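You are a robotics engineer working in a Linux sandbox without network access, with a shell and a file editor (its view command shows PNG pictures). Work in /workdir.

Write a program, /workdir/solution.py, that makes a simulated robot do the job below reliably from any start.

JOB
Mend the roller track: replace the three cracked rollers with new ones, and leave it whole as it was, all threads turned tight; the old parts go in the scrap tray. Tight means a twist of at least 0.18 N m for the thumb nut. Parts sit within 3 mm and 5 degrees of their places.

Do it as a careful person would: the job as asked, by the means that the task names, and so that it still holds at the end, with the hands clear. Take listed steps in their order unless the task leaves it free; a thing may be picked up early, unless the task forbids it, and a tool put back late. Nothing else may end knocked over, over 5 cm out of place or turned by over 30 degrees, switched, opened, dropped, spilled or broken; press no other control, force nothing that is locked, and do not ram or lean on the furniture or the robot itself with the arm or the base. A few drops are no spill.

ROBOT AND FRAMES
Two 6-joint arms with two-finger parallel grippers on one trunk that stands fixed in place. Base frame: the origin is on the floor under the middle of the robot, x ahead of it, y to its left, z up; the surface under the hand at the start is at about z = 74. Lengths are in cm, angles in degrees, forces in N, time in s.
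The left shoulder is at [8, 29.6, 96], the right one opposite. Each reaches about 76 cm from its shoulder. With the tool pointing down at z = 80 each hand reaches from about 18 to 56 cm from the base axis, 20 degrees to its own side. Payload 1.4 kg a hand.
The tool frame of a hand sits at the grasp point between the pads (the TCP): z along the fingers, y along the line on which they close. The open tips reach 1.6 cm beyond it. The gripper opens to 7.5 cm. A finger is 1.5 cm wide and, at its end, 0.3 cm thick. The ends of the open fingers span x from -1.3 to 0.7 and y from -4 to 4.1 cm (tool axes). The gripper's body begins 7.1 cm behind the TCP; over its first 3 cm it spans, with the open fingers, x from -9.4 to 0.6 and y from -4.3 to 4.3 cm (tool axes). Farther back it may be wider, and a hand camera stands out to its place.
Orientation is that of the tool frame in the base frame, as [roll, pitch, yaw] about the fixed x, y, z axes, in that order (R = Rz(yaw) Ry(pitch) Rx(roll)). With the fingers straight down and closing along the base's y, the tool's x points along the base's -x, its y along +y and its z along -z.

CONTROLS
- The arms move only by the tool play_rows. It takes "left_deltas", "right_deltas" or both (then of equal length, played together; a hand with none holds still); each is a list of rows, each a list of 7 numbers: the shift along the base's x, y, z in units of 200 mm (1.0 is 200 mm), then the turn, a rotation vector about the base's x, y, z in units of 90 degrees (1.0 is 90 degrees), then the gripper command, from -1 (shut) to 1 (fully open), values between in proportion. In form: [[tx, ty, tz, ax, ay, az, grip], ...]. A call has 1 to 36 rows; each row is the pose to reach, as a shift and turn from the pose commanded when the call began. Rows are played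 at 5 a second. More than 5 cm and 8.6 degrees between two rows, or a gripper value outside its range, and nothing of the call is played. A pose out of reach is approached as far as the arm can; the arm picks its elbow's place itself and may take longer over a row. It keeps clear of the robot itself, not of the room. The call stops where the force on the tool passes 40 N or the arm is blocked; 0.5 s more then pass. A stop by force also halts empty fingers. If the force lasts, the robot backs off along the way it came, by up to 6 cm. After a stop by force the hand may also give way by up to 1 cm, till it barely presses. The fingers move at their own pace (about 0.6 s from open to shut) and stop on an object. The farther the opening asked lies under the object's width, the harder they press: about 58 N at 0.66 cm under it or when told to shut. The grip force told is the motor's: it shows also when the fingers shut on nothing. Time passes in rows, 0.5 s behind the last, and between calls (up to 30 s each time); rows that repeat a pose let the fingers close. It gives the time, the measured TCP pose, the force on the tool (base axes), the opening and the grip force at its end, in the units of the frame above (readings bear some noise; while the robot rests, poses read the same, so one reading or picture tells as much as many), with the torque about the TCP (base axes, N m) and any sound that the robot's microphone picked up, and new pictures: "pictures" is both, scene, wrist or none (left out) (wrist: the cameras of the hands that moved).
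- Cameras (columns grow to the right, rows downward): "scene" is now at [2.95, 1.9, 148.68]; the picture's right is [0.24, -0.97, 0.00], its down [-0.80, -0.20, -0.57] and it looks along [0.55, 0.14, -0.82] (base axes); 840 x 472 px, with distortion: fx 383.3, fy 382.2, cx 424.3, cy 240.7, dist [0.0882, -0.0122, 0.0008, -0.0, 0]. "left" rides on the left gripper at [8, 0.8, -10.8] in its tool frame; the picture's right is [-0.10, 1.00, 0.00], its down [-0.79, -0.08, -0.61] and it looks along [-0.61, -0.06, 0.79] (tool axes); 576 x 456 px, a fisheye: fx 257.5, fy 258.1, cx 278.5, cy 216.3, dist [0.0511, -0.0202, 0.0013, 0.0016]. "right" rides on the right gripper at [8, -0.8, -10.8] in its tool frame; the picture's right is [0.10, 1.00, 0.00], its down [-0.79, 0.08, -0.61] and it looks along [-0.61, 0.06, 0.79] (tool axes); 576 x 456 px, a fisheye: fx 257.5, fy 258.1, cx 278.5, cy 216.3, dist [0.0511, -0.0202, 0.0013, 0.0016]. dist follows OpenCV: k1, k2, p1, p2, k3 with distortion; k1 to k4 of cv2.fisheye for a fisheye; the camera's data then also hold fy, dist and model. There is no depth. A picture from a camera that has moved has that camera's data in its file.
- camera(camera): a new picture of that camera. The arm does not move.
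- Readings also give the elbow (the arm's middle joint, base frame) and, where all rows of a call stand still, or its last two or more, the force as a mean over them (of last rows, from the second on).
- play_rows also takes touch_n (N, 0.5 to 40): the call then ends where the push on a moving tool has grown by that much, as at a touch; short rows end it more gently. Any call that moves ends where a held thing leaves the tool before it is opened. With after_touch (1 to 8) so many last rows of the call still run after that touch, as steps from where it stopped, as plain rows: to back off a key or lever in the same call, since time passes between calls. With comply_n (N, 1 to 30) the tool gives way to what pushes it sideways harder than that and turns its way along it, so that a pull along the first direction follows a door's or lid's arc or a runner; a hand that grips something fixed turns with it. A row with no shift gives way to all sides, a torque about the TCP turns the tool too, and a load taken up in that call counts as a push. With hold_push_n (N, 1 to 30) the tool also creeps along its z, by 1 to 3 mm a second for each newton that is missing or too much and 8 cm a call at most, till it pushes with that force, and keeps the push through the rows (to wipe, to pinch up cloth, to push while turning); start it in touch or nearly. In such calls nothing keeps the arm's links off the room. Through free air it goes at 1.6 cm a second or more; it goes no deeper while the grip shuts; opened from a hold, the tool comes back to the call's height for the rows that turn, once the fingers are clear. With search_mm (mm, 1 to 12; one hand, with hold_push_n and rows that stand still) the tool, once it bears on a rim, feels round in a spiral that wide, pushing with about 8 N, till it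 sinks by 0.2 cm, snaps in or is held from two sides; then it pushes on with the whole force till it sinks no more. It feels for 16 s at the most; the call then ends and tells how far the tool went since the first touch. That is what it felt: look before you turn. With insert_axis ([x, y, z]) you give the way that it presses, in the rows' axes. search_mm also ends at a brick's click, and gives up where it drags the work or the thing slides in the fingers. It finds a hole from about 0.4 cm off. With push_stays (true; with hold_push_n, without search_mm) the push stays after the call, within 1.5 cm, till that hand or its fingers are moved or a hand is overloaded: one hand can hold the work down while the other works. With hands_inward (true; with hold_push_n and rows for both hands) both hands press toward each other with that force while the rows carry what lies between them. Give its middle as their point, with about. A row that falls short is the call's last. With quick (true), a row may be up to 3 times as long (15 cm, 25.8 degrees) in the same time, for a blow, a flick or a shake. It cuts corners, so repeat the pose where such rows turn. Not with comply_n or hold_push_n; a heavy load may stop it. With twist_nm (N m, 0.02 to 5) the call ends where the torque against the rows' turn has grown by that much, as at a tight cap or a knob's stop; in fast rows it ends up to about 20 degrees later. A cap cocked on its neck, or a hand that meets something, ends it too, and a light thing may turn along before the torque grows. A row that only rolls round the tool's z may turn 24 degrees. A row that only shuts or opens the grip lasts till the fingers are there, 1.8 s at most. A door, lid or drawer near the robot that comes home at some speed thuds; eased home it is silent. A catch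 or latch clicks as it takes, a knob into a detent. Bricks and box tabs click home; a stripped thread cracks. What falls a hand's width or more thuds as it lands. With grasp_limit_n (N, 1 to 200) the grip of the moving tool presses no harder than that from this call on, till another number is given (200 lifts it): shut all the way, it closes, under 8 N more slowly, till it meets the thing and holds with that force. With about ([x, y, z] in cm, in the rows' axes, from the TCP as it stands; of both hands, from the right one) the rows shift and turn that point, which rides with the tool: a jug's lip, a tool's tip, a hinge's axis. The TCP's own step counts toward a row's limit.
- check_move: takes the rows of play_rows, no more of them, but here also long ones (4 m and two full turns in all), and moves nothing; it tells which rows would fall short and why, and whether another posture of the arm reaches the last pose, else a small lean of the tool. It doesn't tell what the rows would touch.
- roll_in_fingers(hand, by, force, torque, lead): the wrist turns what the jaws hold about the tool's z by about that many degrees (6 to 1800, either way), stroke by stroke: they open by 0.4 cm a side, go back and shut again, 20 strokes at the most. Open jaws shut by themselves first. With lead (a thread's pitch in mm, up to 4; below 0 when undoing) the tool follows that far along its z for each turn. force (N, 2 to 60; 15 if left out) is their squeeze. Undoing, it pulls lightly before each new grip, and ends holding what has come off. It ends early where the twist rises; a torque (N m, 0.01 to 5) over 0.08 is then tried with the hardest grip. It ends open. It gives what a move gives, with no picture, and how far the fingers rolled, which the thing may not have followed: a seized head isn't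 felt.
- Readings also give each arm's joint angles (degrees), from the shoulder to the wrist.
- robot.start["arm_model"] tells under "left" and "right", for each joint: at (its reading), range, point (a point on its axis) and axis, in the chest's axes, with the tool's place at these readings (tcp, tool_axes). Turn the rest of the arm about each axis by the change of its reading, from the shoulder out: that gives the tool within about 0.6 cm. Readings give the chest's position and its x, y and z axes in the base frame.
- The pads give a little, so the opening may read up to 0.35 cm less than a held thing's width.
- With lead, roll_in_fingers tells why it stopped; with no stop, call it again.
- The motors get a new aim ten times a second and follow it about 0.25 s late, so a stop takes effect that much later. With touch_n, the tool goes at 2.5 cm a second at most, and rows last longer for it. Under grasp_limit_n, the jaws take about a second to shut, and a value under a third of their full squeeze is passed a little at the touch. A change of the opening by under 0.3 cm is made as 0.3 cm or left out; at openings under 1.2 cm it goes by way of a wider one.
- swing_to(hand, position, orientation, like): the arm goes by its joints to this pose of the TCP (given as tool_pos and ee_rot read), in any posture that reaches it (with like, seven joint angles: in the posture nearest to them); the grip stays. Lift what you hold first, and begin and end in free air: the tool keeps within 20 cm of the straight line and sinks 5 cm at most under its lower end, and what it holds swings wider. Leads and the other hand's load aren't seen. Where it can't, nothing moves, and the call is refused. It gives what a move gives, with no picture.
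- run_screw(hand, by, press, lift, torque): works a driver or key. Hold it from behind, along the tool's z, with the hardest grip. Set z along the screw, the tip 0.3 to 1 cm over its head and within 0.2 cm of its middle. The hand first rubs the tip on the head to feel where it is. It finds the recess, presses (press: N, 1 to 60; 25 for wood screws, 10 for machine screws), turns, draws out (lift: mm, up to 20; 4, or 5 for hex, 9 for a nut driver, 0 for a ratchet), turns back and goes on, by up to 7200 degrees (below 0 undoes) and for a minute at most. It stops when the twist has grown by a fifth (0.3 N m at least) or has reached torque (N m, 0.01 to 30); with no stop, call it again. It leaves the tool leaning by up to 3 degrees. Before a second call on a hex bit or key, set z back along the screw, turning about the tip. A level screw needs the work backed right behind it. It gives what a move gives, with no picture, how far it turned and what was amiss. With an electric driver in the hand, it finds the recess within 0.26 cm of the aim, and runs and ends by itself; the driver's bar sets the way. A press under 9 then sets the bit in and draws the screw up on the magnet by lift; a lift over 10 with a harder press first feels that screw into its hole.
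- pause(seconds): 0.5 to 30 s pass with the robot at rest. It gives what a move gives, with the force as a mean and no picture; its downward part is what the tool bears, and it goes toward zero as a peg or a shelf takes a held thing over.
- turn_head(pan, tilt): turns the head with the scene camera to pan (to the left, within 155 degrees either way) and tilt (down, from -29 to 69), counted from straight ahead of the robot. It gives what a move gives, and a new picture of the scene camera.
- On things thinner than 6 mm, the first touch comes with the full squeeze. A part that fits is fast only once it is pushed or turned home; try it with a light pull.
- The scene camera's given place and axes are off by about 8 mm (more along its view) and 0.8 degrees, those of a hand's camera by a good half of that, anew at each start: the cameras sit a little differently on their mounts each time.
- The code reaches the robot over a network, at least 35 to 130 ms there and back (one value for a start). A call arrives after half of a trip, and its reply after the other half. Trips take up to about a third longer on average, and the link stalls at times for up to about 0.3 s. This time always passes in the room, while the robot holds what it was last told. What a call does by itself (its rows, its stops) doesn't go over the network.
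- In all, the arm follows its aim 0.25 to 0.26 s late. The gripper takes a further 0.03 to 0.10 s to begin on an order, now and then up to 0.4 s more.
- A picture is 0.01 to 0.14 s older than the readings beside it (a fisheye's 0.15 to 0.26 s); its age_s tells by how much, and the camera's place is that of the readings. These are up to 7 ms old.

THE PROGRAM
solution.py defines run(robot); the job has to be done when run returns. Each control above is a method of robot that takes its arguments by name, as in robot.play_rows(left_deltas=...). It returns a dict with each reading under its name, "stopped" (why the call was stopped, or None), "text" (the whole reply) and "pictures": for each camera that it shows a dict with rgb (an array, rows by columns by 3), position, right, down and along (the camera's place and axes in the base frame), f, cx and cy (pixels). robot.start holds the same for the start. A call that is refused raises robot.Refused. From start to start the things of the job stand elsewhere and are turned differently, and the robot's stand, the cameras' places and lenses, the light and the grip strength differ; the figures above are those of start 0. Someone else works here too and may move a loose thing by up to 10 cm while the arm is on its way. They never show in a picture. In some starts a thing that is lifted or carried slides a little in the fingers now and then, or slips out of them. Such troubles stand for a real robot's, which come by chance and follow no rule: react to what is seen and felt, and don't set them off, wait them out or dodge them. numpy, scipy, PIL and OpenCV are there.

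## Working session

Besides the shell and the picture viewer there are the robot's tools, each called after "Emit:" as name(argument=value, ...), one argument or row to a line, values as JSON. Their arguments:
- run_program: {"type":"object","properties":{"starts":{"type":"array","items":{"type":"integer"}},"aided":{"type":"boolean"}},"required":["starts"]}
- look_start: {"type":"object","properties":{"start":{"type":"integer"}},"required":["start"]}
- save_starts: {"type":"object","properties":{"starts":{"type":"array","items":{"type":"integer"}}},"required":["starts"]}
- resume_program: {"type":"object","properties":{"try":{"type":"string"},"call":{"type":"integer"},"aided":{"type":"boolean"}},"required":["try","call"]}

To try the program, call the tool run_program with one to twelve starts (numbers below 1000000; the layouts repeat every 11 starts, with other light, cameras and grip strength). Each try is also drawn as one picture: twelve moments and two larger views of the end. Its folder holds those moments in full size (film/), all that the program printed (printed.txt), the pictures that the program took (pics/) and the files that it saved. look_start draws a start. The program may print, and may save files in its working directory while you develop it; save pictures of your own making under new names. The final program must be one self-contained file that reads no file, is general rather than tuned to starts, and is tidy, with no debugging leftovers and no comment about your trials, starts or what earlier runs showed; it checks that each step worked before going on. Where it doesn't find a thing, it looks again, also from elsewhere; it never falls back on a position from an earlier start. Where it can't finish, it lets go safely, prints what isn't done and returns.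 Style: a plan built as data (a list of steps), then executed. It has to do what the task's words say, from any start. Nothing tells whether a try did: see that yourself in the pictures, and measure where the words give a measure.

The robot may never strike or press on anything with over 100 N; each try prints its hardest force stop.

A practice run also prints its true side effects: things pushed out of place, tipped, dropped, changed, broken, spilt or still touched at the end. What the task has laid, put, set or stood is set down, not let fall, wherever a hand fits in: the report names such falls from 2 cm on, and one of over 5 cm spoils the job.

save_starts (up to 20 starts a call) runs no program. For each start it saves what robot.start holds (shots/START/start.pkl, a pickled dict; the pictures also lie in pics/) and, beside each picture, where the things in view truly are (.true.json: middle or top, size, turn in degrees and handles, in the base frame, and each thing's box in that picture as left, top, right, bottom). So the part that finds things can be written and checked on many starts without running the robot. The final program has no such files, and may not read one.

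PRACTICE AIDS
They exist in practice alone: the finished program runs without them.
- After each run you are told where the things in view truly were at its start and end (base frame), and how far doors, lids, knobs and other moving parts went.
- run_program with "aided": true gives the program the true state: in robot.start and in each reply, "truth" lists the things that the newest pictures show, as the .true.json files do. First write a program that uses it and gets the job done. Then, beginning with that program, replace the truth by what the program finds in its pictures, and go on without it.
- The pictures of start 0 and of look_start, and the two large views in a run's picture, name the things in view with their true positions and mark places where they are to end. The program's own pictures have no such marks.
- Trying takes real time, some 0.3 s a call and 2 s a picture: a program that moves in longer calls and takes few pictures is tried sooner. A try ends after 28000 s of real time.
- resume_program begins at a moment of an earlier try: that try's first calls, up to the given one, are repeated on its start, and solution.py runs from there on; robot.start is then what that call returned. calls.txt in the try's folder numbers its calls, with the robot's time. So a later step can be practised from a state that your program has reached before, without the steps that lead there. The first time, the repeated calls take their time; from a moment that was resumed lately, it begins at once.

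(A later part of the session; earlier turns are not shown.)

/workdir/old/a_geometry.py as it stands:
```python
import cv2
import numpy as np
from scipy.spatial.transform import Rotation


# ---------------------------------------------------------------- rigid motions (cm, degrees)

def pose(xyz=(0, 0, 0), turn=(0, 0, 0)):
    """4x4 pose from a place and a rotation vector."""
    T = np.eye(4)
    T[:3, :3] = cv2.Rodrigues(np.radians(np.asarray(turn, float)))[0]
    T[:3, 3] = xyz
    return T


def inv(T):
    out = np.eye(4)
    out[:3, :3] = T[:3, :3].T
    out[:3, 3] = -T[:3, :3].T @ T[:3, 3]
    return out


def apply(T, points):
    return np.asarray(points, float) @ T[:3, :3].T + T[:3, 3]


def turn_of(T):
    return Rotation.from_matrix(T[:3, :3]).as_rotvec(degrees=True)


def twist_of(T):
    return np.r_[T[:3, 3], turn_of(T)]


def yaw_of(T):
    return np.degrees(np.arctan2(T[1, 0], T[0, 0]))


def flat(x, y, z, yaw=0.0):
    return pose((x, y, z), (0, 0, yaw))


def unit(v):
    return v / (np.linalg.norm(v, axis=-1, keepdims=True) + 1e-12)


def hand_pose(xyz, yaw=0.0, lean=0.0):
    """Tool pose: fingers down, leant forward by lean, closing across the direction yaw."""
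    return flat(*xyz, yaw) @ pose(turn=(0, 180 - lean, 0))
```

```bash
cd /workdir; ls; wc -l src/*.py harness.py build.py; cat build.py; cat harness.py
```

```text
base.py
build.py
dev.py
ed.py
harness.py
kin.py
mont.py
old
pics
runs
shots
solution.py
src
start0
t1.py
t2.py
t3.py
t4.py
t5.py
t6.py
t7.py
t8.py
t9.py
tb.py
tmp
x1.py
x2.py
x3.py
xlib.py
   72 src/a_geometry.py
  308 src/b_vision.py
  182 src/c_arm.py
  140 src/d_parts.py
  214 src/e_bench.py
  150 src/f_hands.py
  457 src/g_job.py
   72 harness.py
    9 build.py
 1604 total
"""build.py [state=glob] [plan=list] [extra=file] [troubles=n] [recover=1]"""
import sys,glob,base64
a=dict(x.split('=',1) for x in sys.argv[1:])
s=''.join(open(f).read() for f in sorted(glob.glob('src/[a-z]_*.py')))
st=None
if 'state' in a:
    f,=glob.glob(a['state']); print(f); st=base64.b64encode(open(f,'rb').read()).decode()
s+=open('harness.py').read()+f'\nSTATE={st!r}\nPLAN={a.get("plan")}\nTROUBLES={a.get("troubles",8)}\nRECOVER={a.get("recover",0)}\n'+(open(a['extra']).read() if 'extra' in a else '')
compile(s,'solution.py','exec'); open('solution.py','w').write(s)

# ---- development harness
import pickle,io,base64,zlib,traceback,time as _time
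np.set_printoptions(precision=2,suppress=True,linewidth=200)
class Proxy:
    def __init__(s,r,n=0): s._r=r; s.n=n; s.start=r.start; s.Refused=r.Refused; s.t=r.start.get('time',0); s.truth=r.start.get('truth'); s.pics=0
    def __getattr__(s,k):
        f=getattr(s._r,k)
        def g(**kw):
            r=f(**kw); s.n+=1; s.t=r.get('time',s.t)
            if r.get('truth'): s.truth=r['truth']
            for c,p in r['pictures'].items(): p['call']=s.n; p['cam']=c; s.pics+=1
            ex=[l for l in r['text'].split('\n') if l and not l.startswith(('time','left_','right_','chest','head','left joints','right joints','stops so far'))]
            if k=='play_rows' and (r['stopped'] or ex): note('  !!',ex)
            CALLS.append((s.n,k,{a:b for a,b in r.items() if a.startswith('left_') or a=='time'}))
            return r
        return g
FITS=[];CALLS=[];P=None;LOG=[]
def note(*a,job=None,name=None):
    if job: snapshot(job,name)
    if name=='trouble': a+=([(f.name,f.lineno) for f in traceback.extract_tb(a[2].__traceback__)[1:]],)
    LOG.append(' '.join([f'[{P.n} {P.t:.0f}s]']+[str(np.round(x,2) if isinstance(x,(float,np.ndarray,np.floating)) else x) for x in a])); open('log.txt','a').write(LOG[-1]+'\n')
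def _dumps(o):
    class K(pickle.Pickler):
        def persistent_id(s,x):
            if isinstance(x,Proxy): return 'ROBOT'
            if isinstance(x,type) and globals().get(x.__name__) is x and x.__name__ in ('Job','Arm','Box','Cylinder','Line','Roller','Bar','Nut','Tray','TopView','View'): return x.__name__
    b=io.BytesIO(); K(b,2).dump(o); return b.getvalue()
def _loads(b):
    class U(pickle.Unpickler):
        def persistent_load(s,x): return P if x=='ROBOT' else globals()[x]
    return U(io.BytesIO(b)).load()
_Fit=Fit
class Fit(_Fit):
    def __init__(s,view,shapes,*a,**kw):
        _Fit.__init__(s,view,shapes,*a,**kw)
        if not hasattr(view,'zfree'): view.zfree=zlib.compress(view.free.tobytes(),1)
        FITS.append(dict(call=view.lens.get('call'),cam=view.lens.get('cam'),place=view.place.copy(),free=view.zfree,shapes=shapes,a=a,kw=kw,T=s.T,share=s.share,count=s.count))
def snapshot(job,name):
    import copy
    j=copy.copy(job); j.arm=copy.copy(job.arm); j.arm.view=None; j.idle_arm=copy.copy(job.idle_arm); j.idle_arm.reply={a:b for a,b in job.idle_arm.reply.items() if a not in('pictures','truth')}
    j.arm.reply={a:b for a,b in job.arm.reply.items() if a not in('pictures','truth')}
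    if j.ground: j.ground=copy.copy(j.ground); j.ground.maps={'table':np.round(j.ground.maps['table'],1)}; j.ground.points=j.ground.seen=None
    open(f'state_{P.n}_{name}.pkl','wb').write(zlib.compress(_dumps((j,P.n))))
def restore(b):
    job,n=_loads(zlib.decompress(b))
    g=job.ground
    if g: g.points=np.dstack([np.moveaxis(np.indices(g.SIZE),0,-1)*g.CELL+g.CORNER,np.full(g.SIZE,g.height)])
    for r in job.rollers:
        q=Roller(r.colour); q.seat,q.T,q.in_hand,q.aside=r.seat,r.T,r.in_hand,r.aside; r.__dict__.update(q.__dict__)
    for k,v in Job(P).__dict__.items(): job.__dict__.setdefault(k,v)
    return job,n
_run=run
def run(robot):
    global P,Job,make_plan
    P=Proxy(robot); t0=_time.time()
    try:
        if STATE:
            job,P.n=restore(base64.b64decode(STATE)); J=Job
            if RECOVER: job.get_clear()
            else:
                once=[J.take_stock]
                def skip(self): J.take_stock=once[0]
                J.take_stock=skip
            J.__init__=lambda self,robot: self.__dict__.update(job.__dict__)
        if PLAN:
            real=make_plan; todo=[PLAN]
            make_plan=lambda job: [(p[0],p[0],p[1:]) for p in todo.pop()] if todo else real(job)
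        _run(P); note('END')
    except Exception: note(traceback.format_exc()); print(traceback.format_exc()[-600:])
    finally:
        open('fits.pkl','wb').write(_dumps((FITS,CALLS))); print(f'pics {P.pics} real {_time.time()-t0:.0f}s')
```

```bash
cd /workdir; cat src/a_geometry.py src/b_vision.py
```

```text
from contextlib import suppress

import cv2
import numpy as np
from scipy.optimize import least_squares
from scipy.spatial.transform import Rotation


# ---------------------------------------------------------------- rigid motions (cm, degrees)

def pose(xyz=(0, 0, 0), turn=(0, 0, 0)):
    """4x4 pose from a place and a rotation vector."""
    T = np.eye(4)
    T[:3, :3] = cv2.Rodrigues(np.radians(np.asarray(turn, float)))[0]
    T[:3, 3] = xyz
    return T


def inv(T):
    out = np.eye(4)
    out[:3, :3] = T[:3, :3].T
    out[:3, 3] = -T[:3, :3].T @ T[:3, 3]
    return out


def apply(T, points):
    return np.asarray(points, float) @ T[:3, :3].T + T[:3, 3]


def turn_of(T):
    return Rotation.from_matrix(T[:3, :3]).as_rotvec(degrees=True)


def twist_of(T):
    return np.r_[T[:3, 3], turn_of(T)]


def yaw_of(T):
    return np.degrees(np.arctan2(T[1, 0], T[0, 0]))


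def flat(x, y, z, yaw=0.0):
    return pose((x, y, z), (0, 0, yaw))


def levelled(T, z=None):
    return flat(T[0, 3], T[1, 3], T[2, 3] if z is None else z, yaw_of(T))


def step_between(A, B):
    """Shift and turn, along the axes in which both are given, that take pose A to pose B."""
    return np.r_[B[:3, 3] - A[:3, 3], turn_of(B @ inv(A))]


def stepped(T, step):
    out = pose(turn=step[3:]) @ T
    out[:3, 3] = T[:3, 3] + step[:3]
    return out


def raised(T, by):
    return pose((0, 0, by)) @ T


def unit(v):
    return v / (np.linalg.norm(v, axis=-1, keepdims=True) + 1e-12)


def hand_pose(xyz, yaw=0.0, lean=0.0):
    """Tool pose: fingers down, leant forward by lean, closing across the direction yaw."""
    return flat(*xyz, yaw) @ pose(turn=(0, 180 - lean, 0))


# ---------------------------------------------------------------- pictures

class View:
    """One picture with its lens, its colour measures and the pixels that may be used."""

    def __init__(self, picture):
        self.lens = picture
        self.place = np.eye(4)
        self.place[:3, :3] = Rotation.from_matrix(
            np.c_[picture["right"], picture["down"], picture["along"]]).as_matrix()
        self.place[:3, 3] = picture["position"]
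        self.fisheye = picture.get("model") == "fisheye"
        rgb = picture["rgb"].astype(np.float32)
        lit = cv2.blur(rgb.sum(2), (9, 9)) > 24
        self.rgb = cv2.GaussianBlur(rgb * np.float32(70 / rgb[lit].mean()), (0, 0), 0.7)
        r, g, b = cv2.split(self.rgb)
        self.sharp = {"yellow": (r + g) / 2 - b, "blue": b - (r + g) / 2, "red": r - g,
                      "pale": r + b - g, "dark": -(r + g + b) / 3, "black": -18 * (r + g + b + 15) ** 0.4}
        r, g, b = cv2.split(cv2.GaussianBlur(self.rgb, (0, 0), 1.0))
        total = r + g + b + 30
        self.sharp["drab"] = self.sharp["black"] + 150 * (r + b - 2 * g) / total
        self.tint = {"yellow": np.clip(((np.minimum(r, 1.1 * g) - b) / total - 0.08) / 0.12, 0, 1),
                     "blue": np.clip(((b - np.maximum(r, 0.9 * g)) / total - 0.07) / 0.1, 0, 1),
                     "red": np.clip(((r - np.maximum(1.5 * g, b)) / total - 0.02) / 0.1, 0, 1)}
        self.free = np.ones(rgb.shape[:2], np.uint8)
        if self.fisheye:
            v, u = np.indices(self.free.shape)
            self.free[np.hypot(u - picture["cx"], v - picture["cy"]) > 1.08 * picture["f"]] = 0

    def project(self, points):
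        X, k = apply(inv(self.place), points), self.lens["dist"]
        x, y, z = X[..., 0], X[..., 1], X[..., 2]
        if self.fisheye:
            r = np.hypot(x, y) + 1e-9
            t = np.arctan2(r, z)
            t2 = t * t
            s = t * (1 + t2 * (k[0] + t2 * (k[1] + t2 * (k[2] + t2 * k[3])))) / r
            x, y = s * x, s * y
        else:
            x, y = x / np.maximum(z, 1e-3), y / np.maximum(z, 1e-3)
            r2 = np.minimum(x * x + y * y, 3.5)
            s = 1 + r2 * (k[0] + r2 * (k[1] + r2 * k[4]))
            x, y = (s * x + 2 * k[2] * x * y + k[3] * (r2 + 2 * x * x),
                    s * y + 2 * k[3] * x * y + k[2] * (r2 + 2 * y * y))
        return np.stack([self.lens["f"] * x + self.lens["cx"],
                         self.lens.get("fy", self.lens["f"]) * y + self.lens["cy"]], -1)

    @staticmethod
    def sample(image, uv, mode=cv2.INTER_LINEAR):
        uv = np.asarray(uv, np.float32)
        if uv.size == 0:
            return np.zeros(uv.shape[:-1] + image.shape[2:], image.dtype)
        out = cv2.remap(image, uv.reshape(len(uv), -1, 2), None, mode)
        return out.reshape(uv.shape[:-1] + image.shape[2:])

    def usable(self, uv):
        return self.sample(self.free, uv, cv2.INTER_NEAREST) > 0

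    def cover(self, pixels):
        """Rules out a polygon of the picture, with a small margin."""
        polygon = [np.round(pixels).astype(np.int32)]
        cv2.fillPoly(self.free, polygon, 0)
        cv2.polylines(self.free, polygon, True, 0, 4)

    def find_edges(self, uv, normal, colours, reach):
        """Distance along each outward normal to where that colour ends, and how clear it is."""
        steps = np.arange(-reach - 1.5, reach + 1.6, 0.5)
        tangent = normal[:, ::-1] * [1, -1]
        grid = (uv[:, None, None] + steps[None, :, None, None] * normal[:, None, None]
                + np.array([-1.5, 0, 1.5])[None, None, :, None] * tangent[:, None, None])
        level = np.zeros(grid.shape[:2])
        for colour in set(colours):
            pick = colours == colour
            by_tint = reach > 3 and colour in self.tint
            image = 40 * self.tint[colour] if by_tint else self.sharp[colour]
            level[pick] = self.sample(image, grid[pick]).mean(2)
        free = self.usable(grid[:, :, 1])
        fall = np.where(free[:, :-4] & free[:, 4:], level[:, :-4] - level[:, 4:], 0)
        at = steps[2:-2]
        k = np.argmax(fall[:, 1:-1] * np.exp(-0.35 * (at[1:-1] / reach) ** 2), 1) + 1
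        rows = np.arange(len(k))
        a, b, c = fall[rows, k - 1], fall[rows, k], fall[rows, k + 1]
        peak = (b >= 0.97 * np.maximum(a, c)) & (np.minimum(a, c) > 0)
        shift = np.clip(0.5 * (a - c) / np.minimum(a - 2 * b + c, -1e-6), -1, 1)
        return at[k] + 0.5 * shift, np.clip((b - 3) / 10, 0, 1) * peak


# ---------------------------------------------------------------- shapes

class Box:
    solid = True

    def __init__(self, centre, size, colour=None, weight=1.0):
        self.centre, self.half = np.array(centre, float), np.array(size, float) / 2
        self.colour, self.weight = colour, weight

    def outline(self, eye, gap):
        """Points on the outline seen from eye, the outline's direction and the way inward."""
        eye, out = eye - self.centre, []
        for a, b, c in ((0, 1, 2), (1, 2, 0), (2, 0, 1)):
            for sb, sc in ((1, 1), (1, -1), (-1, 1), (-1, -1)):
                if (sb * eye[b] > self.half[b]) == (sc * eye[c] > self.half[c]):
                    continue
                n = max(2, int(2 * self.half[a] / (gap if self.half[a] > 2 else gap / 2)))
                row = np.zeros((n, 3, 3))
                row[:, 0, a] = np.linspace(-1, 1, n + 2)[1:-1] * self.half[a]
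                row[:, 0, b], row[:, 0, c] = sb * self.half[b], sc * self.half[c]
                row[:, 0] += self.centre
                row[:, 1, a] = 1
                row[:, 2, b], row[:, 2, c] = -sb, -sc
                out.append(row)
        return np.concatenate(out) if out else np.zeros((0, 3, 3))

    def hides(self, eye, points):
        d = points - eye
        d = np.where(np.abs(d) < 1e-9, 1e-9, d)
        a, b = (self.centre - self.half - eye) / d, (self.centre + self.half - eye) / d
        enter, leave = np.minimum(a, b).max(1), np.maximum(a, b).min(1)
        return (enter < leave) & (enter < 0.995) & (leave > 0)


class Cylinder:
    """It may end in caps of another colour. One that is not solid is a mark on another shape."""

    def __init__(self, centre, axis, radius, length, colour=None, weight=1.0, caps=0.0, solid=True):
        self.centre, self.radius, self.half = np.array(centre, float), radius, length / 2
        self.axes = np.roll(np.eye(3), -axis, 0)
        self.colour, self.weight, self.caps, self.solid = colour, weight, caps, solid

    def outline(self, eye, gap):
        e = self.axes @ (eye - self.centre)
        away, facing, out = np.hypot(e[1], e[2]), np.arctan2(e[2], e[1]), []
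        spread = np.arccos(min(1.0, self.radius / away)) if self.half > 0 else 0.0

        def add(along, angle, straight):
            along, angle = np.broadcast_arrays(along, angle)
            c, s, zero = np.cos(angle), np.sin(angle), np.zeros(len(angle))
            point = np.c_[along, self.radius * c, self.radius * s]
            way = np.c_[zero + 1, zero, zero] if straight else np.c_[zero, -s, c]
            inward = np.c_[zero, -c, -s]
            if not straight and self.half > 0:
                inward = np.c_[-np.sign(along), zero, zero]
            out.append(np.stack([point, way, inward], 1))

        if spread > 0:
            n = max(2, int(2 * self.half / gap))
            for side in (-1, 1):
                add(np.linspace(-1, 1, n + 2)[1:-1] * self.half, facing + side * spread, True)
        n = max(12, int(4 * np.pi * self.radius / gap))
        angle = (np.arange(n) + 0.5) / n * 2 * np.pi - np.pi
        for end in ((-1, 1) if self.half > 0 else (np.sign(e[0]),)):
            beyond = end * e[0] > self.half and not self.caps
            keep = np.abs(angle) > spread if beyond else np.abs(angle) < spread
            add(end * self.half, facing + angle[keep], False)
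        rows = np.concatenate(out) @ self.axes
        rows[:, 0] += self.centre
        return rows

    def hides(self, eye, points):
        e, d = self.axes @ (eye - self.centre), (points - eye) @ self.axes.T
        a = d[:, 1] ** 2 + d[:, 2] ** 2 + 1e-12
        b = d[:, 1] * e[1] + d[:, 2] * e[2]
        root = b * b - a * (e[1] ** 2 + e[2] ** 2 - self.radius ** 2)
        s = np.sqrt(np.maximum(root, 0))
        along = np.where(np.abs(d[:, 0]) < 1e-9, 1e-9, d[:, 0])
        u, v = (-self.half - self.caps - e[0]) / along, (self.half + self.caps - e[0]) / along
        enter = np.maximum((-b - s) / a, np.minimum(u, v))
        leave = np.minimum((-b + s) / a, np.maximum(u, v))
        return (root > 0) & (enter < leave) & (enter < 0.995) & (leave > 0)


class Line:
    """A fixed edge from a to b, with its colour on the side that inward points to."""

    solid = False

    def __init__(self, a, b, inward, colour, weight=1.0):
        self.a, self.b, self.inward = np.array(a, float), np.array(b, float), np.array(inward, float)
        self.colour, self.weight = colour, weight

    def outline(self, eye, gap):
        n = max(2, int(np.linalg.norm(self.b - self.a) / gap))
        points = self.a + ((np.arange(n) + 0.5) / n)[:, None] * (self.b - self.a)
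        return np.stack(np.broadcast_arrays(points, unit(self.b - self.a), self.inward), 1)


# ---------------------------------------------------------------- fitting shapes to a picture

NEAR, WIDE = (12, 8, 5, 3, 2.5, 2), (25, 20, 15, 10, 6, 4, 3, 2.5, 2)  # pixels within which edges are sought


class Fit:
    """Pose of a set of shapes, found from their edges in one picture.

    guess and spread (cm and degrees along the shapes' axes) say what is known beforehand;
    others are (shapes, pose) pairs that may stand in front. share tells how much of the outline
    was met, firm the same for those edges that fix the worse known of its x and y.
    """

    def __init__(self, view, shapes, guess, spread, others=(), reaches=NEAR, gap=0.5, begin=None):
        self.view, self.shapes, self.others, self.gap = view, shapes, others, gap
        self.T = guess if begin is None else begin
        known = np.diag(np.asarray(spread, float) ** -2)
        self.info, self.share, self.firm, self.count = np.zeros((6, 6)), 0.0, 0.0, 0
        for reach in reaches:
            points, uv, normal, colours, weight = self.edges()
            if len(points) < 6:
                break
            offset, clear = view.find_edges(uv, normal, colours, reach)
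            target = uv + offset[:, None] * normal
            for scale in (0.6, 0.35, 0.25):
                miss, slope = self.misses(points, normal, target)
                w = weight * clear / (1 + (miss / max(scale * reach, 0.6)) ** 2) ** 2
                self.info = slope.T @ (slope * w[:, None]) / (1.0 + reach / 4) ** 2
                pull = slope.T @ (w * miss) / (1.0 + reach / 4) ** 2
                step = np.linalg.solve(self.info + known, pull - known @ twist_of(inv(guess) @ self.T))
                self.T = self.T @ pose(step[:3], step[3:])
            good = (np.abs(miss) < 1.2) & (clear > 0.15)
            self.count, self.share = int(good.sum()), float(weight @ good / weight.sum())
            telling = weight[:, None] * slope[:, :2] ** 2
            self.firm = float((good @ telling / (telling.sum(0) + 1e-9)).min())
            self.last = uv, normal, miss, clear, colours, points
        self.covariance = np.linalg.inv(self.info + known)

    def edges(self):
        eye = (inv(self.T) @ self.view.place)[:3, 3]
        drawn = [(s, s.outline(eye, self.gap)) for s in self.shapes if s.colour]
        rows = np.concatenate([r for _, r in drawn])
        owner = np.concatenate([np.full(len(r), k) for k, (_, r) in enumerate(drawn)])
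        points, way, inward = rows[:, 0], rows[:, 1], rows[:, 2]
        across = unit(np.cross(way, points - eye))
        across *= -np.sign(np.sum(across * inward, 1))[:, None]
        uv = self.view.project(apply(self.T, points))
        keep = self.view.usable(uv)
        margin = across * np.linalg.norm(points - eye, axis=1)[:, None] * 0.008
        for shapes, T in ((self.shapes, self.T), *self.others):
            to = inv(T) @ self.T
            probes = apply(to, np.vstack([points + margin, points - margin]))
            for shape in (s for s in shapes if s.solid):
                own = np.array([shapes is self.shapes and (s is shape or not s.solid) for s, _ in drawn])[owner]
                keep &= own | ~shape.hides(apply(to, eye), probes).reshape(2, -1).any(0)
        points, uv, way, across, owner = (a[keep] for a in (points, uv, way, across, owner))
        tangent = self.view.project(apply(self.T, points + 0.05 * way)) - uv
        normal = unit(tangent)[:, ::-1] * [1, -1]
        crowded = np.clip(np.linalg.norm(tangent, axis=1) * self.gap / 0.05 / 4, 0.1, 1.5)
        outward = self.view.project(apply(self.T, points + 0.05 * across)) - uv
        normal *= np.sign(np.sum(normal * outward, 1))[:, None]
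        return (points, uv, normal, np.array([s.colour for s, _ in drawn])[owner],
                np.array([s.weight for s, _ in drawn])[owner] * crowded)

    def misses(self, points, normal, target):
        uv = self.view.project(apply(self.T, points))
        moved = [self.view.project(apply(self.T @ pose(d[:3], d[3:]), points)) for d in 1e-3 * np.eye(6)]
        return (np.sum((target - uv) * normal, 1),
                np.stack([np.sum((m - uv) * normal, 1) for m in moved], 1) / 1e-3)



# ---------------------------------------------------------------- searching the whole table

class TopView:
    """The colours of a picture, laid out on a level plane over the table."""

    CELL, CORNER, SIZE = 0.3, np.array([20.0, -34.0]), (200, 350)

    def __init__(self, view, height):
        self.height = height
        grid = np.moveaxis(np.indices(self.SIZE), 0, -1) * self.CELL + self.CORNER
        self.points = np.dstack([grid, np.full(self.SIZE, height)])
        uv = view.project(self.points)
        ahead = unit(apply(inv(view.place), self.points))[..., 2] > 0.45
        self.seen = view.usable(uv) & ahead
        self.maps = {name: view.sample(tint, uv) for name, tint in view.tint.items()}
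        r, g, b = cv2.split(view.sample(cv2.GaussianBlur(view.rgb, (0, 0), 1.0), uv))
        light, green = r + g + b + 1, (2 * g - r - b) / (r + g + b + 30)
        plain = 1 - np.clip(sum(self.maps.values()), 0, 1)
        sure = self.seen & (plain > 0.9)
        sure &= green >= np.percentile(green[sure], 60) if sure.any() else False
        table_green, table_light = (np.median(a[sure]) if sure.any() else 1 for a in (green, light))
        table = np.clip(3 * green / table_green - 1.2, 0, 1) * plain
        self.maps["drab"] = np.clip(5 - 4 * light / table_light, 0, 1) * plain * (1 - table)
        self.maps["pale"] = np.clip(4 * light / table_light - 3, 0, 1) * plain * (1 - table)
        self.maps["table"] = table
        self.maps = {name: (m * self.seen).astype(np.float32) for name, m in self.maps.items()}

    def score(self, pattern, yaw):
        """How well the patches (colour, x, y, length, width, weight) match, at each cell."""
        half = int(max(np.hypot(abs(p[1]) + p[3] / 2, abs(p[2]) + p[4] / 2) for p in pattern) / self.CELL)
        offsets = (np.moveaxis(np.indices((2 * half + 1,) * 2), 0, -1) - half) * self.CELL
        local = offsets @ flat(0, 0, 0, yaw)[:2, :2]
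        kernels = {}
        for colour, x, y, length, width, weight in pattern:
            inside = (np.abs(local - (x, y)) <= (length / 2, width / 2)).all(2)
            kernels[colour] = kernels.get(colour, 0) + inside * weight / inside.sum()
        return sum(cv2.filter2D(self.maps[colour], -1, kernel, borderType=cv2.BORDER_CONSTANT)
                   for colour, kernel in kernels.items())

    def search(self, pattern, yaws, least=0.45, most=10):
        """Level poses at which the pattern scores at least that much, the best first."""
        scores = np.array([self.score(pattern, yaw) for yaw in yaws])
        best, found = scores.max(0), []
        while best.max() > least and len(found) < most:
            i, j = np.unravel_index(best.argmax(), best.shape)
            x, y = self.CORNER + self.CELL * np.array([i, j])
            found.append(flat(x, y, self.height, yaws[scores[:, i, j].argmax()]))
            best[(np.abs(apply(inv(found[-1]), self.points)[..., :2]) < pattern[0][3:5]).all(2)] = 0
        return found
```

```bash
cd /workdir; cat src/c_arm.py src/d_parts.py
```

```text
# ---------------------------------------------------------------- the arm

class Trouble(Exception):
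    """A step did not turn out as it should."""


class Arm:
    """A soft arm with its hand camera. Poses are those of the true fingers, not the read ones."""

    JOINTS = [0, 1, 3, 4, 5, 6]
    # A finger's outline (y from its pad): the outer edge, the tip, then the back edge.
    FINGER = np.array([(0.8, 2.6, -6.1), (0.72, 2.0, -4.16), (0.73, 1.56, -3.13), (0.71, 0.756, -1.17),
                       (0.7, 0.339, 1.2), (0.69, 0.26, 1.565), (0.68, 0.027, 1.57), (-0.36, 0.013, 1.61),
                       (-1.69, 0.014, 0.17), (-4.05, 0.17, -2.49), (-7.2, 0.3, -6.1)])
    # A shiver that dies away lets the joints come to rest in the middle of their friction.
    SHIVER = (2, -1.8, 1.5, -1.2, 0.9, -0.6, 0.3, 0, 0)
    SHIVER_JOINTS = np.array([0.2, 0.5, -0.45, 0.25, -0.22, 0.24])
    STIFFNESS = np.array([108, 108, 68, 13.5, 13.5, 13.5])  # N m per radian
    # Corners of the gripper's body and of the camera's case.
    BULK = np.array([(x, y, z) for x, z in ((0.6, -7.1), (-4.5, -7.1), (-9.4, -7.1), (4, -10), (6, -8.6), (10.3, -11))
                     for y in (-4.3, 0, 4.3)])

    def __init__(self, robot, side):
        self.robot, self.side, self.reply = robot, side, robot.start
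        self.skew = np.eye(4)
        self.aim = self.tool
        self.opening, self.view = 7.5, None
        self.mount = inv(self.tool) @ View(robot.start["pictures"][side]).place
        model, chest = robot.start["arm_model"][side], np.array(robot.start["chest position"])
        self.zero, self.limits, self.pivots, self.axes = (
            np.array(model[key])[self.JOINTS] for key in ("at", "range", "point", "axis"))
        self.pivots, self.axes = self.pivots + chest, unit(self.axes)
        self.home = pose(model["tcp"] + chest,
                         Rotation.from_matrix(np.transpose(model["tool_axes"])).as_rotvec(degrees=True))

    def reading(self, name):
        return np.array(self.reply[f"{self.side}_{name}"])

    @property
    def tool(self):
        turn = Rotation.from_euler("xyz", self.reading("ee_rot"), degrees=True).as_rotvec(degrees=True)
        return pose(self.reading("tool_pos"), turn) @ self.skew

    @property
    def width(self):
        return float(self.reading("gripper_width"))

    def chain(self, angles):
        """The tool's pose at these joint angles, and its step for a degree of each joint."""
        T, pivots, axes = np.eye(4), [], []
        for pivot, axis, angle in zip(self.pivots, self.axes, angles - self.zero):
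            pivots.append(apply(T, pivot))
            axes.append(T[:3, :3] @ axis)
            T = T @ pose(pivot) @ pose(turn=axis * angle) @ pose(-pivot)
        T = T @ self.home @ self.skew
        return T, np.hstack([np.radians(np.cross(axes, T[:3, 3] - pivots)), axes]).T

    def reaches(self, goal, bend=25):
        """Whether the pose is reached with the elbow bent so far and no joint at its end."""
        angles, weight = np.array([0, 45, 70, 50, 90, 0.0]), np.array([1, 1, 1, 0.35, 0.35, 0.35])
        for _ in range(50):
            T, slope = self.chain(angles)
            miss, slope = weight * step_between(T, goal), weight[:, None] * slope
            if np.linalg.norm(miss) < 0.02:
                return angles[2] > bend
            change = np.linalg.solve(slope.T @ slope + 2e-4 * np.eye(6), slope.T @ miss)
            angles = np.clip(angles + change / max(1, np.abs(change).max() / 15),
                             self.limits[:, 0] + 4, self.limits[:, 1] - 4)
        return False

    def play(self, path, openings=None, may_stop=False, **options):
        """Plays one row for each pose of the path; tells whether it got to the end."""
        openings = [self.opening] * len(path) if openings is None else openings
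        for k in range(0, len(path), 36):
            begin, part = self.aim @ inv(self.skew), path[k:k + 36]
            rows = [[*map(float, step_between(begin, T @ inv(self.skew)) / np.repeat([20, 90], 3)),
                     float(np.clip(opening / 3.75 - 1, -1, 1))] for T, opening in zip(part, openings[k:])]
            self.reply = self.robot.play_rows(**{f"{self.side}_deltas": rows}, **options)
            self.aim, self.opening, self.view = part[-1], openings[k + len(part) - 1], None
            short = "out of reach" in self.reply["text"] and np.linalg.norm((self.aim - self.tool)[:3, 3]) > 2.5
            if self.reply["stopped"] or short:
                self.aim = self.tool
                if may_stop:
                    return False
                raise Trouble((self.reply["stopped"] or "the place is out of reach").split(";")[0])
        return True

    def line(self, *goals, pace=1.0):
        """Rows from the present aim through the goals; each leg starts and ends gently."""
        path = [self.aim]
        for goal in goals:
            begin, step = path[-1], step_between(path[-1], goal)
            count = int(max(np.linalg.norm(step[:3]) / 2.4, np.linalg.norm(step[3:]) / 5.5) / pace) + 1
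            for t in np.arange(1, count + 1) / count:
                path.append(stepped(begin, step * (t + t * t * (3 - 2 * t)) / 2))
        return path[1:]

    def slope(self):
        return self.chain(self.reading("joint angles")[self.JOINTS])[1]

    def shiver(self, about):
        step = self.slope() @ self.SHIVER_JOINTS
        return [stepped(about, a * step) for a in self.SHIVER]

    def bearing_down(self, T, force):
        """The aim at which the tool, held up at T, bears straight down with that force."""
        slope = self.slope()
        torques = -force * np.degrees(slope[2]) / 100
        return stepped(T, slope @ np.degrees(torques / self.STIFFNESS))

    def move(self, *goals, pace=1.0):
        self.play(self.line(*goals, pace=pace))

    def press(self, *goals, pace=0.3):
        """Aims beyond what is touched; the joints' softness makes a light, steady force of it."""
        self.play(self.line(*goals, pace=pace) + self.shiver(goals[-1]))

    def rub(self, T):
        """Bears lightly on what holds the tool up at T and feels round for a hole."""
        aim, turns = self.bearing_down(T, 1.8), np.arange(1, 26) / 7
        spiral = np.minimum(0.2 + 0.12 * turns, 0.6) * np.exp(2j * np.pi * turns)
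        self.play(self.line(aim, pace=0.2) + [pose((d.real, d.imag, 0)) @ aim for d in spiral]
                  + self.shiver(aim)[2:])

    def settle(self, *goals, pace=1.0):
        """Comes to rest in free air, and learns how far the tool hangs from its aim."""
        self.press(*goals, pace=pace)
        lag = step_between(self.aim, self.tool)
        if np.linalg.norm(lag[:3]) > 1.0 and np.linalg.norm(self.reading("force")) > 5:
            raise Trouble("the hand meets something")
        self.aim = stepped(self.aim, lag * (1.0 if np.linalg.norm(lag[:3]) > 0.3 else 0.6))

    def set_jaws(self, opening):
        self.play([self.aim] * 2, [opening] * 2)

    def finger_outlines(self, width):
        return [(self.FINGER + (0, width / 2, 0)) * (1, sign, 1) for sign in (-1, 1)]

    def look(self):
        """The picture of the hand's camera since the last move, with the hand itself ruled out."""
        if self.view is None:
            self.view = view = View(self.robot.camera(camera=self.side)["pictures"][self.side])
            view.place = self.tool @ self.mount
            fingers = [view.project(apply(self.tool, outline)) for outline in self.finger_outlines(self.width)]
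            for finger in fingers:
                view.cover(finger)
            (u0, v0), (u1, v1) = fingers[0][0], fingers[1][0]
            view.cover([(u0, v0 - 3), (u1, v1 - 3), (u1 + 70, 460), (u0 - 70, 460)])
        return self.view

    def find_mount(self):
        """Finds where the camera truly sits from the dark fingers in its picture."""
        view = View(self.robot.camera(camera=self.side)["pictures"][self.side])
        view.place = self.mount
        edges = [Line(p[k], p[k + 1], (0, -sign, 0) if k < 5 else (0, 0, -1) if k == 5 else (0, sign, 0), "dark")
                 for p, sign in zip(self.finger_outlines(self.width), (-1, 1)) for k in range(1, 9)]
        rows = np.concatenate([edge.outline(None, 0.25) for edge in edges])
        shifts = np.stack(np.meshgrid(*[np.arange(-1.5, 1.51, 0.1)] * 3), -1).reshape(-1, 1, 3)
        inner, outer = (view.sample(view.sharp["dark"], view.project(rows[:, 0] + shifts + side * rows[:, 2]))
                        for side in (0.12, -0.12))
        begin = pose(shifts[np.clip(inner - outer, -10, 12).mean(1).argmax(), 0])
        fit = Fit(view, edges, np.eye(4), (1, 1, 1, 0.3, 0.3, 0.3), reaches=(4, 3, 2, 2), gap=0.25, begin=begin)
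        if fit.share > 0.7:
            self.mount = inv(fit.T) @ self.mount
        return fit.share > 0.7

    def find_skew(self, sightings):
        """Learns how the fingers lie against their readings from (tool, seen) poses of one level thing."""
        sightings = [(tool @ inv(self.skew), inv(seen) @ tool, seen) for tool, seen in sightings]
        first = levelled(sightings[0][2])

        def misses(p):
            skew, thing = pose(p[:3], p[3:6]), first @ pose(p[6:9], p[9:])
            return np.concatenate([p[:6] / np.repeat([0.3, 4], 3), p[9:11] / 0.3] + [
                step_between(read @ skew, thing @ tool) / np.repeat([0.12, 0.3], 3) for read, tool, _ in sightings])

        p = least_squares(misses, np.zeros(12), loss="soft_l1").x
        skew = pose(p[:3], p[3:6])
        self.aim, self.skew = self.aim @ inv(self.skew) @ skew, skew
        return first @ pose(p[6:9], p[9:])


# ---------------------------------------------------------------- the things of the job
# The track's frame: origin on the table under its middle, x along the rollers, away from the robot.

TABLE = 74.0
SLOTS = (13.0, 7.8, 2.6, -2.6, -7.8, -13.0)
RAIL, RAIL_TOP, RAIL_LENGTH = 8.7, 4.6, 32.4
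AXLE_HEIGHT, AXLE_REACH = 4.0, 8.9
STUD_TOP, PITCH, THREAD_LENGTH = 7.35, 0.125, 0.78
BAR_SEAT = pose((-RAIL, 0, 5.4))
TRACK_PATTERN = [("blue", 0, 0, 13, 29, 0.8), ("yellow", RAIL, 0, 2.4, RAIL_LENGTH, 0.7),
                 ("yellow", RAIL, 0, 5, RAIL_LENGTH + 6, -0.3)]


def in_slot(slot, tip_x=AXLE_REACH, tip_z=AXLE_HEIGHT, tilt=0.0):
    """A roller's pose in the track, by the tip of its far axle and how far its near end is lifted."""
    return pose((tip_x, slot, tip_z), (0, tilt, 0)) @ pose((-AXLE_REACH, 0, 0))


def on_stud(rise, yaw):
    """The near nut's pose, that far above its seat, for a hand at that yaw."""
    return flat(-RAIL, 0, 6.95 + rise, yaw + 90)


def roller_shapes(colour, at=(0, 0, 0), weight=1.0):
    return [Cylinder(at, 0, 1.6, 14.4, colour, weight, caps=0.3)]


def bar_shapes(x=0.0, z=0.0):
    holes = [Cylinder((x, y, z + 0.8), 2, 0.36, 0, "dark", 0.7, solid=False) for y in (-10.4, 10.4)]
    return [Box((x, 0, z), (2, RAIL_LENGTH, 1.6), "yellow")] + holes


def nut_shapes(x=0.0, z=0.0, colour=None):
    return [Cylinder((x, 0, z + 0.35), 2, 1.4, 0.8, colour), Cylinder((x, 0, z - 0.4), 2, 0.8, 0.7)]


def frame_shapes(slots_show):
    """The rails, the stud, the far bar and its nut; the near rail's notched top shows with its bar off."""
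    shapes = [Box((x, 0, RAIL_TOP / 2), (2, RAIL_LENGTH, RAIL_TOP)) for x in (-RAIL, RAIL)]
    shapes += bar_shapes(RAIL, 5.4) + nut_shapes(RAIL, 6.95) + [Cylinder((-RAIL, 0, 6), 2, 0.4, 2.7)]
    ends = [-RAIL_LENGTH / 2] + [y + d for y in sorted(SLOTS) for d in (-0.67, 0.67)] + [RAIL_LENGTH / 2]
    front, back = -RAIL - 1, -RAIL + 1
    for a, b in zip(ends[::2], ends[1::2]) if slots_show else ():
        shapes += [Line((front, a, RAIL_TOP), (front, b, RAIL_TOP), (1, 0, 0), "pale"),
                   Line((front, a, RAIL_TOP), (back, a, RAIL_TOP), (0, 1, 0), "pale", 0.7),
                   Line((front, b, RAIL_TOP), (back, b, RAIL_TOP), (0, -1, 0), "pale", 0.7)]
    return shapes


def strip_pattern(colour, length, width, margin=1.5, against=1.0):
    """A strip of a colour, and a margin in which that colour counts against it."""
    outer = (length + 2 * margin, width + 2 * margin)
    return [(colour, 0, 0, length, width, 1 + against * length * width / np.prod(outer)),
            (colour, 0, 0, *outer, -against)]


class Part:
    """A loose thing: seat is its pose in the track while it is fitted there, T its last known
    pose in the room, in_hand its pose in the tool while it is held. Each kind also tells:

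    size     its length, width and height
    turns    the turns about its z that leave it the same
    firm     how firm a fit has to be to count
    lies     the heights and slopes at which it may come to lie
    spread   how far it may be from where it is expected, lying; slide: the same in the fingers
    grips    poses of the hand on it, the proper one first; width: the opening on it
    leeway   how far it may have slid from the proper grip and still be fitted
    """

    turns, firm = (0, 180), 0.3

    def __init__(self, seat=None, T=None):
        self.seat, self.T, self.in_hand, self.aside = seat, T, None, False

    def is_shown(self, fit, least):
        return fit.share > least and fit.firm > self.firm and fit.count > 25

    def corners(self):
        return (np.indices((2, 2, 2)).reshape(3, -1).T - 0.5) * self.size


class Roller(Part):
    size, width = (2 * AXLE_REACH, 3.2, 3.2), 3.2
    lies = ((2.0, 0), (4.0, 0), (4.0, 17), (5.0, -17), (6.8, 0))
    spread, slide = (1.5, 1.5, 1.0, 0.01, 5, 4), (0.5, 0.1, 0.4, 0.1, 4, 1)
    leeway = (1.2, 1, 0.6, 15, 8, 5)
    near_end = [Cylinder((-8.85, 0, 0), 0, 0.4, 0, "pale", 0.5, solid=False),
                Cylinder((-7.35, 0, 0), 0, 1.575, 0.3, "dark", solid=False)]

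    def __init__(self, colour, seat=None, T=None):
        super().__init__(seat, T)
        self.colour, self.cracked = colour, colour == "pale"
        self.name = "cracked roller" if self.cracked else "sound roller"
        self.shapes = roller_shapes(colour) + self.near_end
        self.pattern = strip_pattern(colour, 14.4, 3.2, 1.2)
        # Fingertips that reached lower on a new roller would pinch the ridges of its rest.
        depth = 0.7 if self.cracked else 1.05
        self.grips = (hand_pose((-4, 0, depth), 0, 38), hand_pose((0, 0, depth)))

    def fitted_shapes(self):
        return roller_shapes(self.colour, self.seat[:3, 3], 0.3 if self.cracked else 0.6)


class Bar(Part):
    name, size, width = "guide bar", (2, RAIL_LENGTH, 1.6), 2.0
    lies = ((0.8, 0), (5.4, 0), (7.5, 0))
    spread, slide = (1.5, 1.5, 0.7, 3, 0.7, 4), (0.05, 0.5, 0.3, 3, 0.5, 1)
    leeway = (1, 2.5, 0.7, 10, 5, 5)
    shapes = bar_shapes() + [Cylinder((0, 0, 0.8), 2, 0.47, 0, "dark", 2.0, solid=False)]
    pattern = strip_pattern("yellow", 2.4, RAIL_LENGTH)
    grips = (hand_pose((0, 0, 1.35), -90),)

    def fitted_shapes(self):
        return bar_shapes(*self.seat[[0, 2], 3])


class Nut(Part):
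    name, size, width = "thumb nut", (2.9, 2.9, 1.5), 2.85
    turns = (0, 45, 90, 135, -45)
    lies = ((0.75, 0), (5.5, 0), (6.95, 0), (7.8, 0))
    spread, slide = (1.5, 1.5, 0.05, 0.1, 0.1, 0.01), (0.2, 0.3, 0.01, 0.03, 0.03, 0.01)
    leeway = (0.6, 0.6, 0.6, 5, 5, 5)
    shapes = nut_shapes(colour="drab") + [Cylinder((0, 0, 0.75), 2, 0.37, 0, "black", 3.0, solid=False)]
    pattern = strip_pattern("drab", 2.5, 2.5, 2, 2)
    grips = (hand_pose((0, 0, 1.35), -90),)

    def fitted_shapes(self):
        return nut_shapes(*self.seat[[0, 2], 3])


class Tray(Part):
    name, size, width = "scrap tray", (22.3, 13.8, 4), 3.2
    lies, firm = ((2.0, 0),), 0.2
    spread = (1.5, 1.5, 0.7, 0.7, 0.7, 4)
    shapes = [Box((0, 0, 0), size, "red")]
    pattern = strip_pattern("red", 22.5, 14)
    # It is never gripped: above these poses a hand that holds a roller sees it well.
    grips = tuple(pose((-3, 0, 0), (roll, 0, 0)) @ hand_pose((-4, 0, 0.7), 0, 38) for roll in (-20, -32))
```

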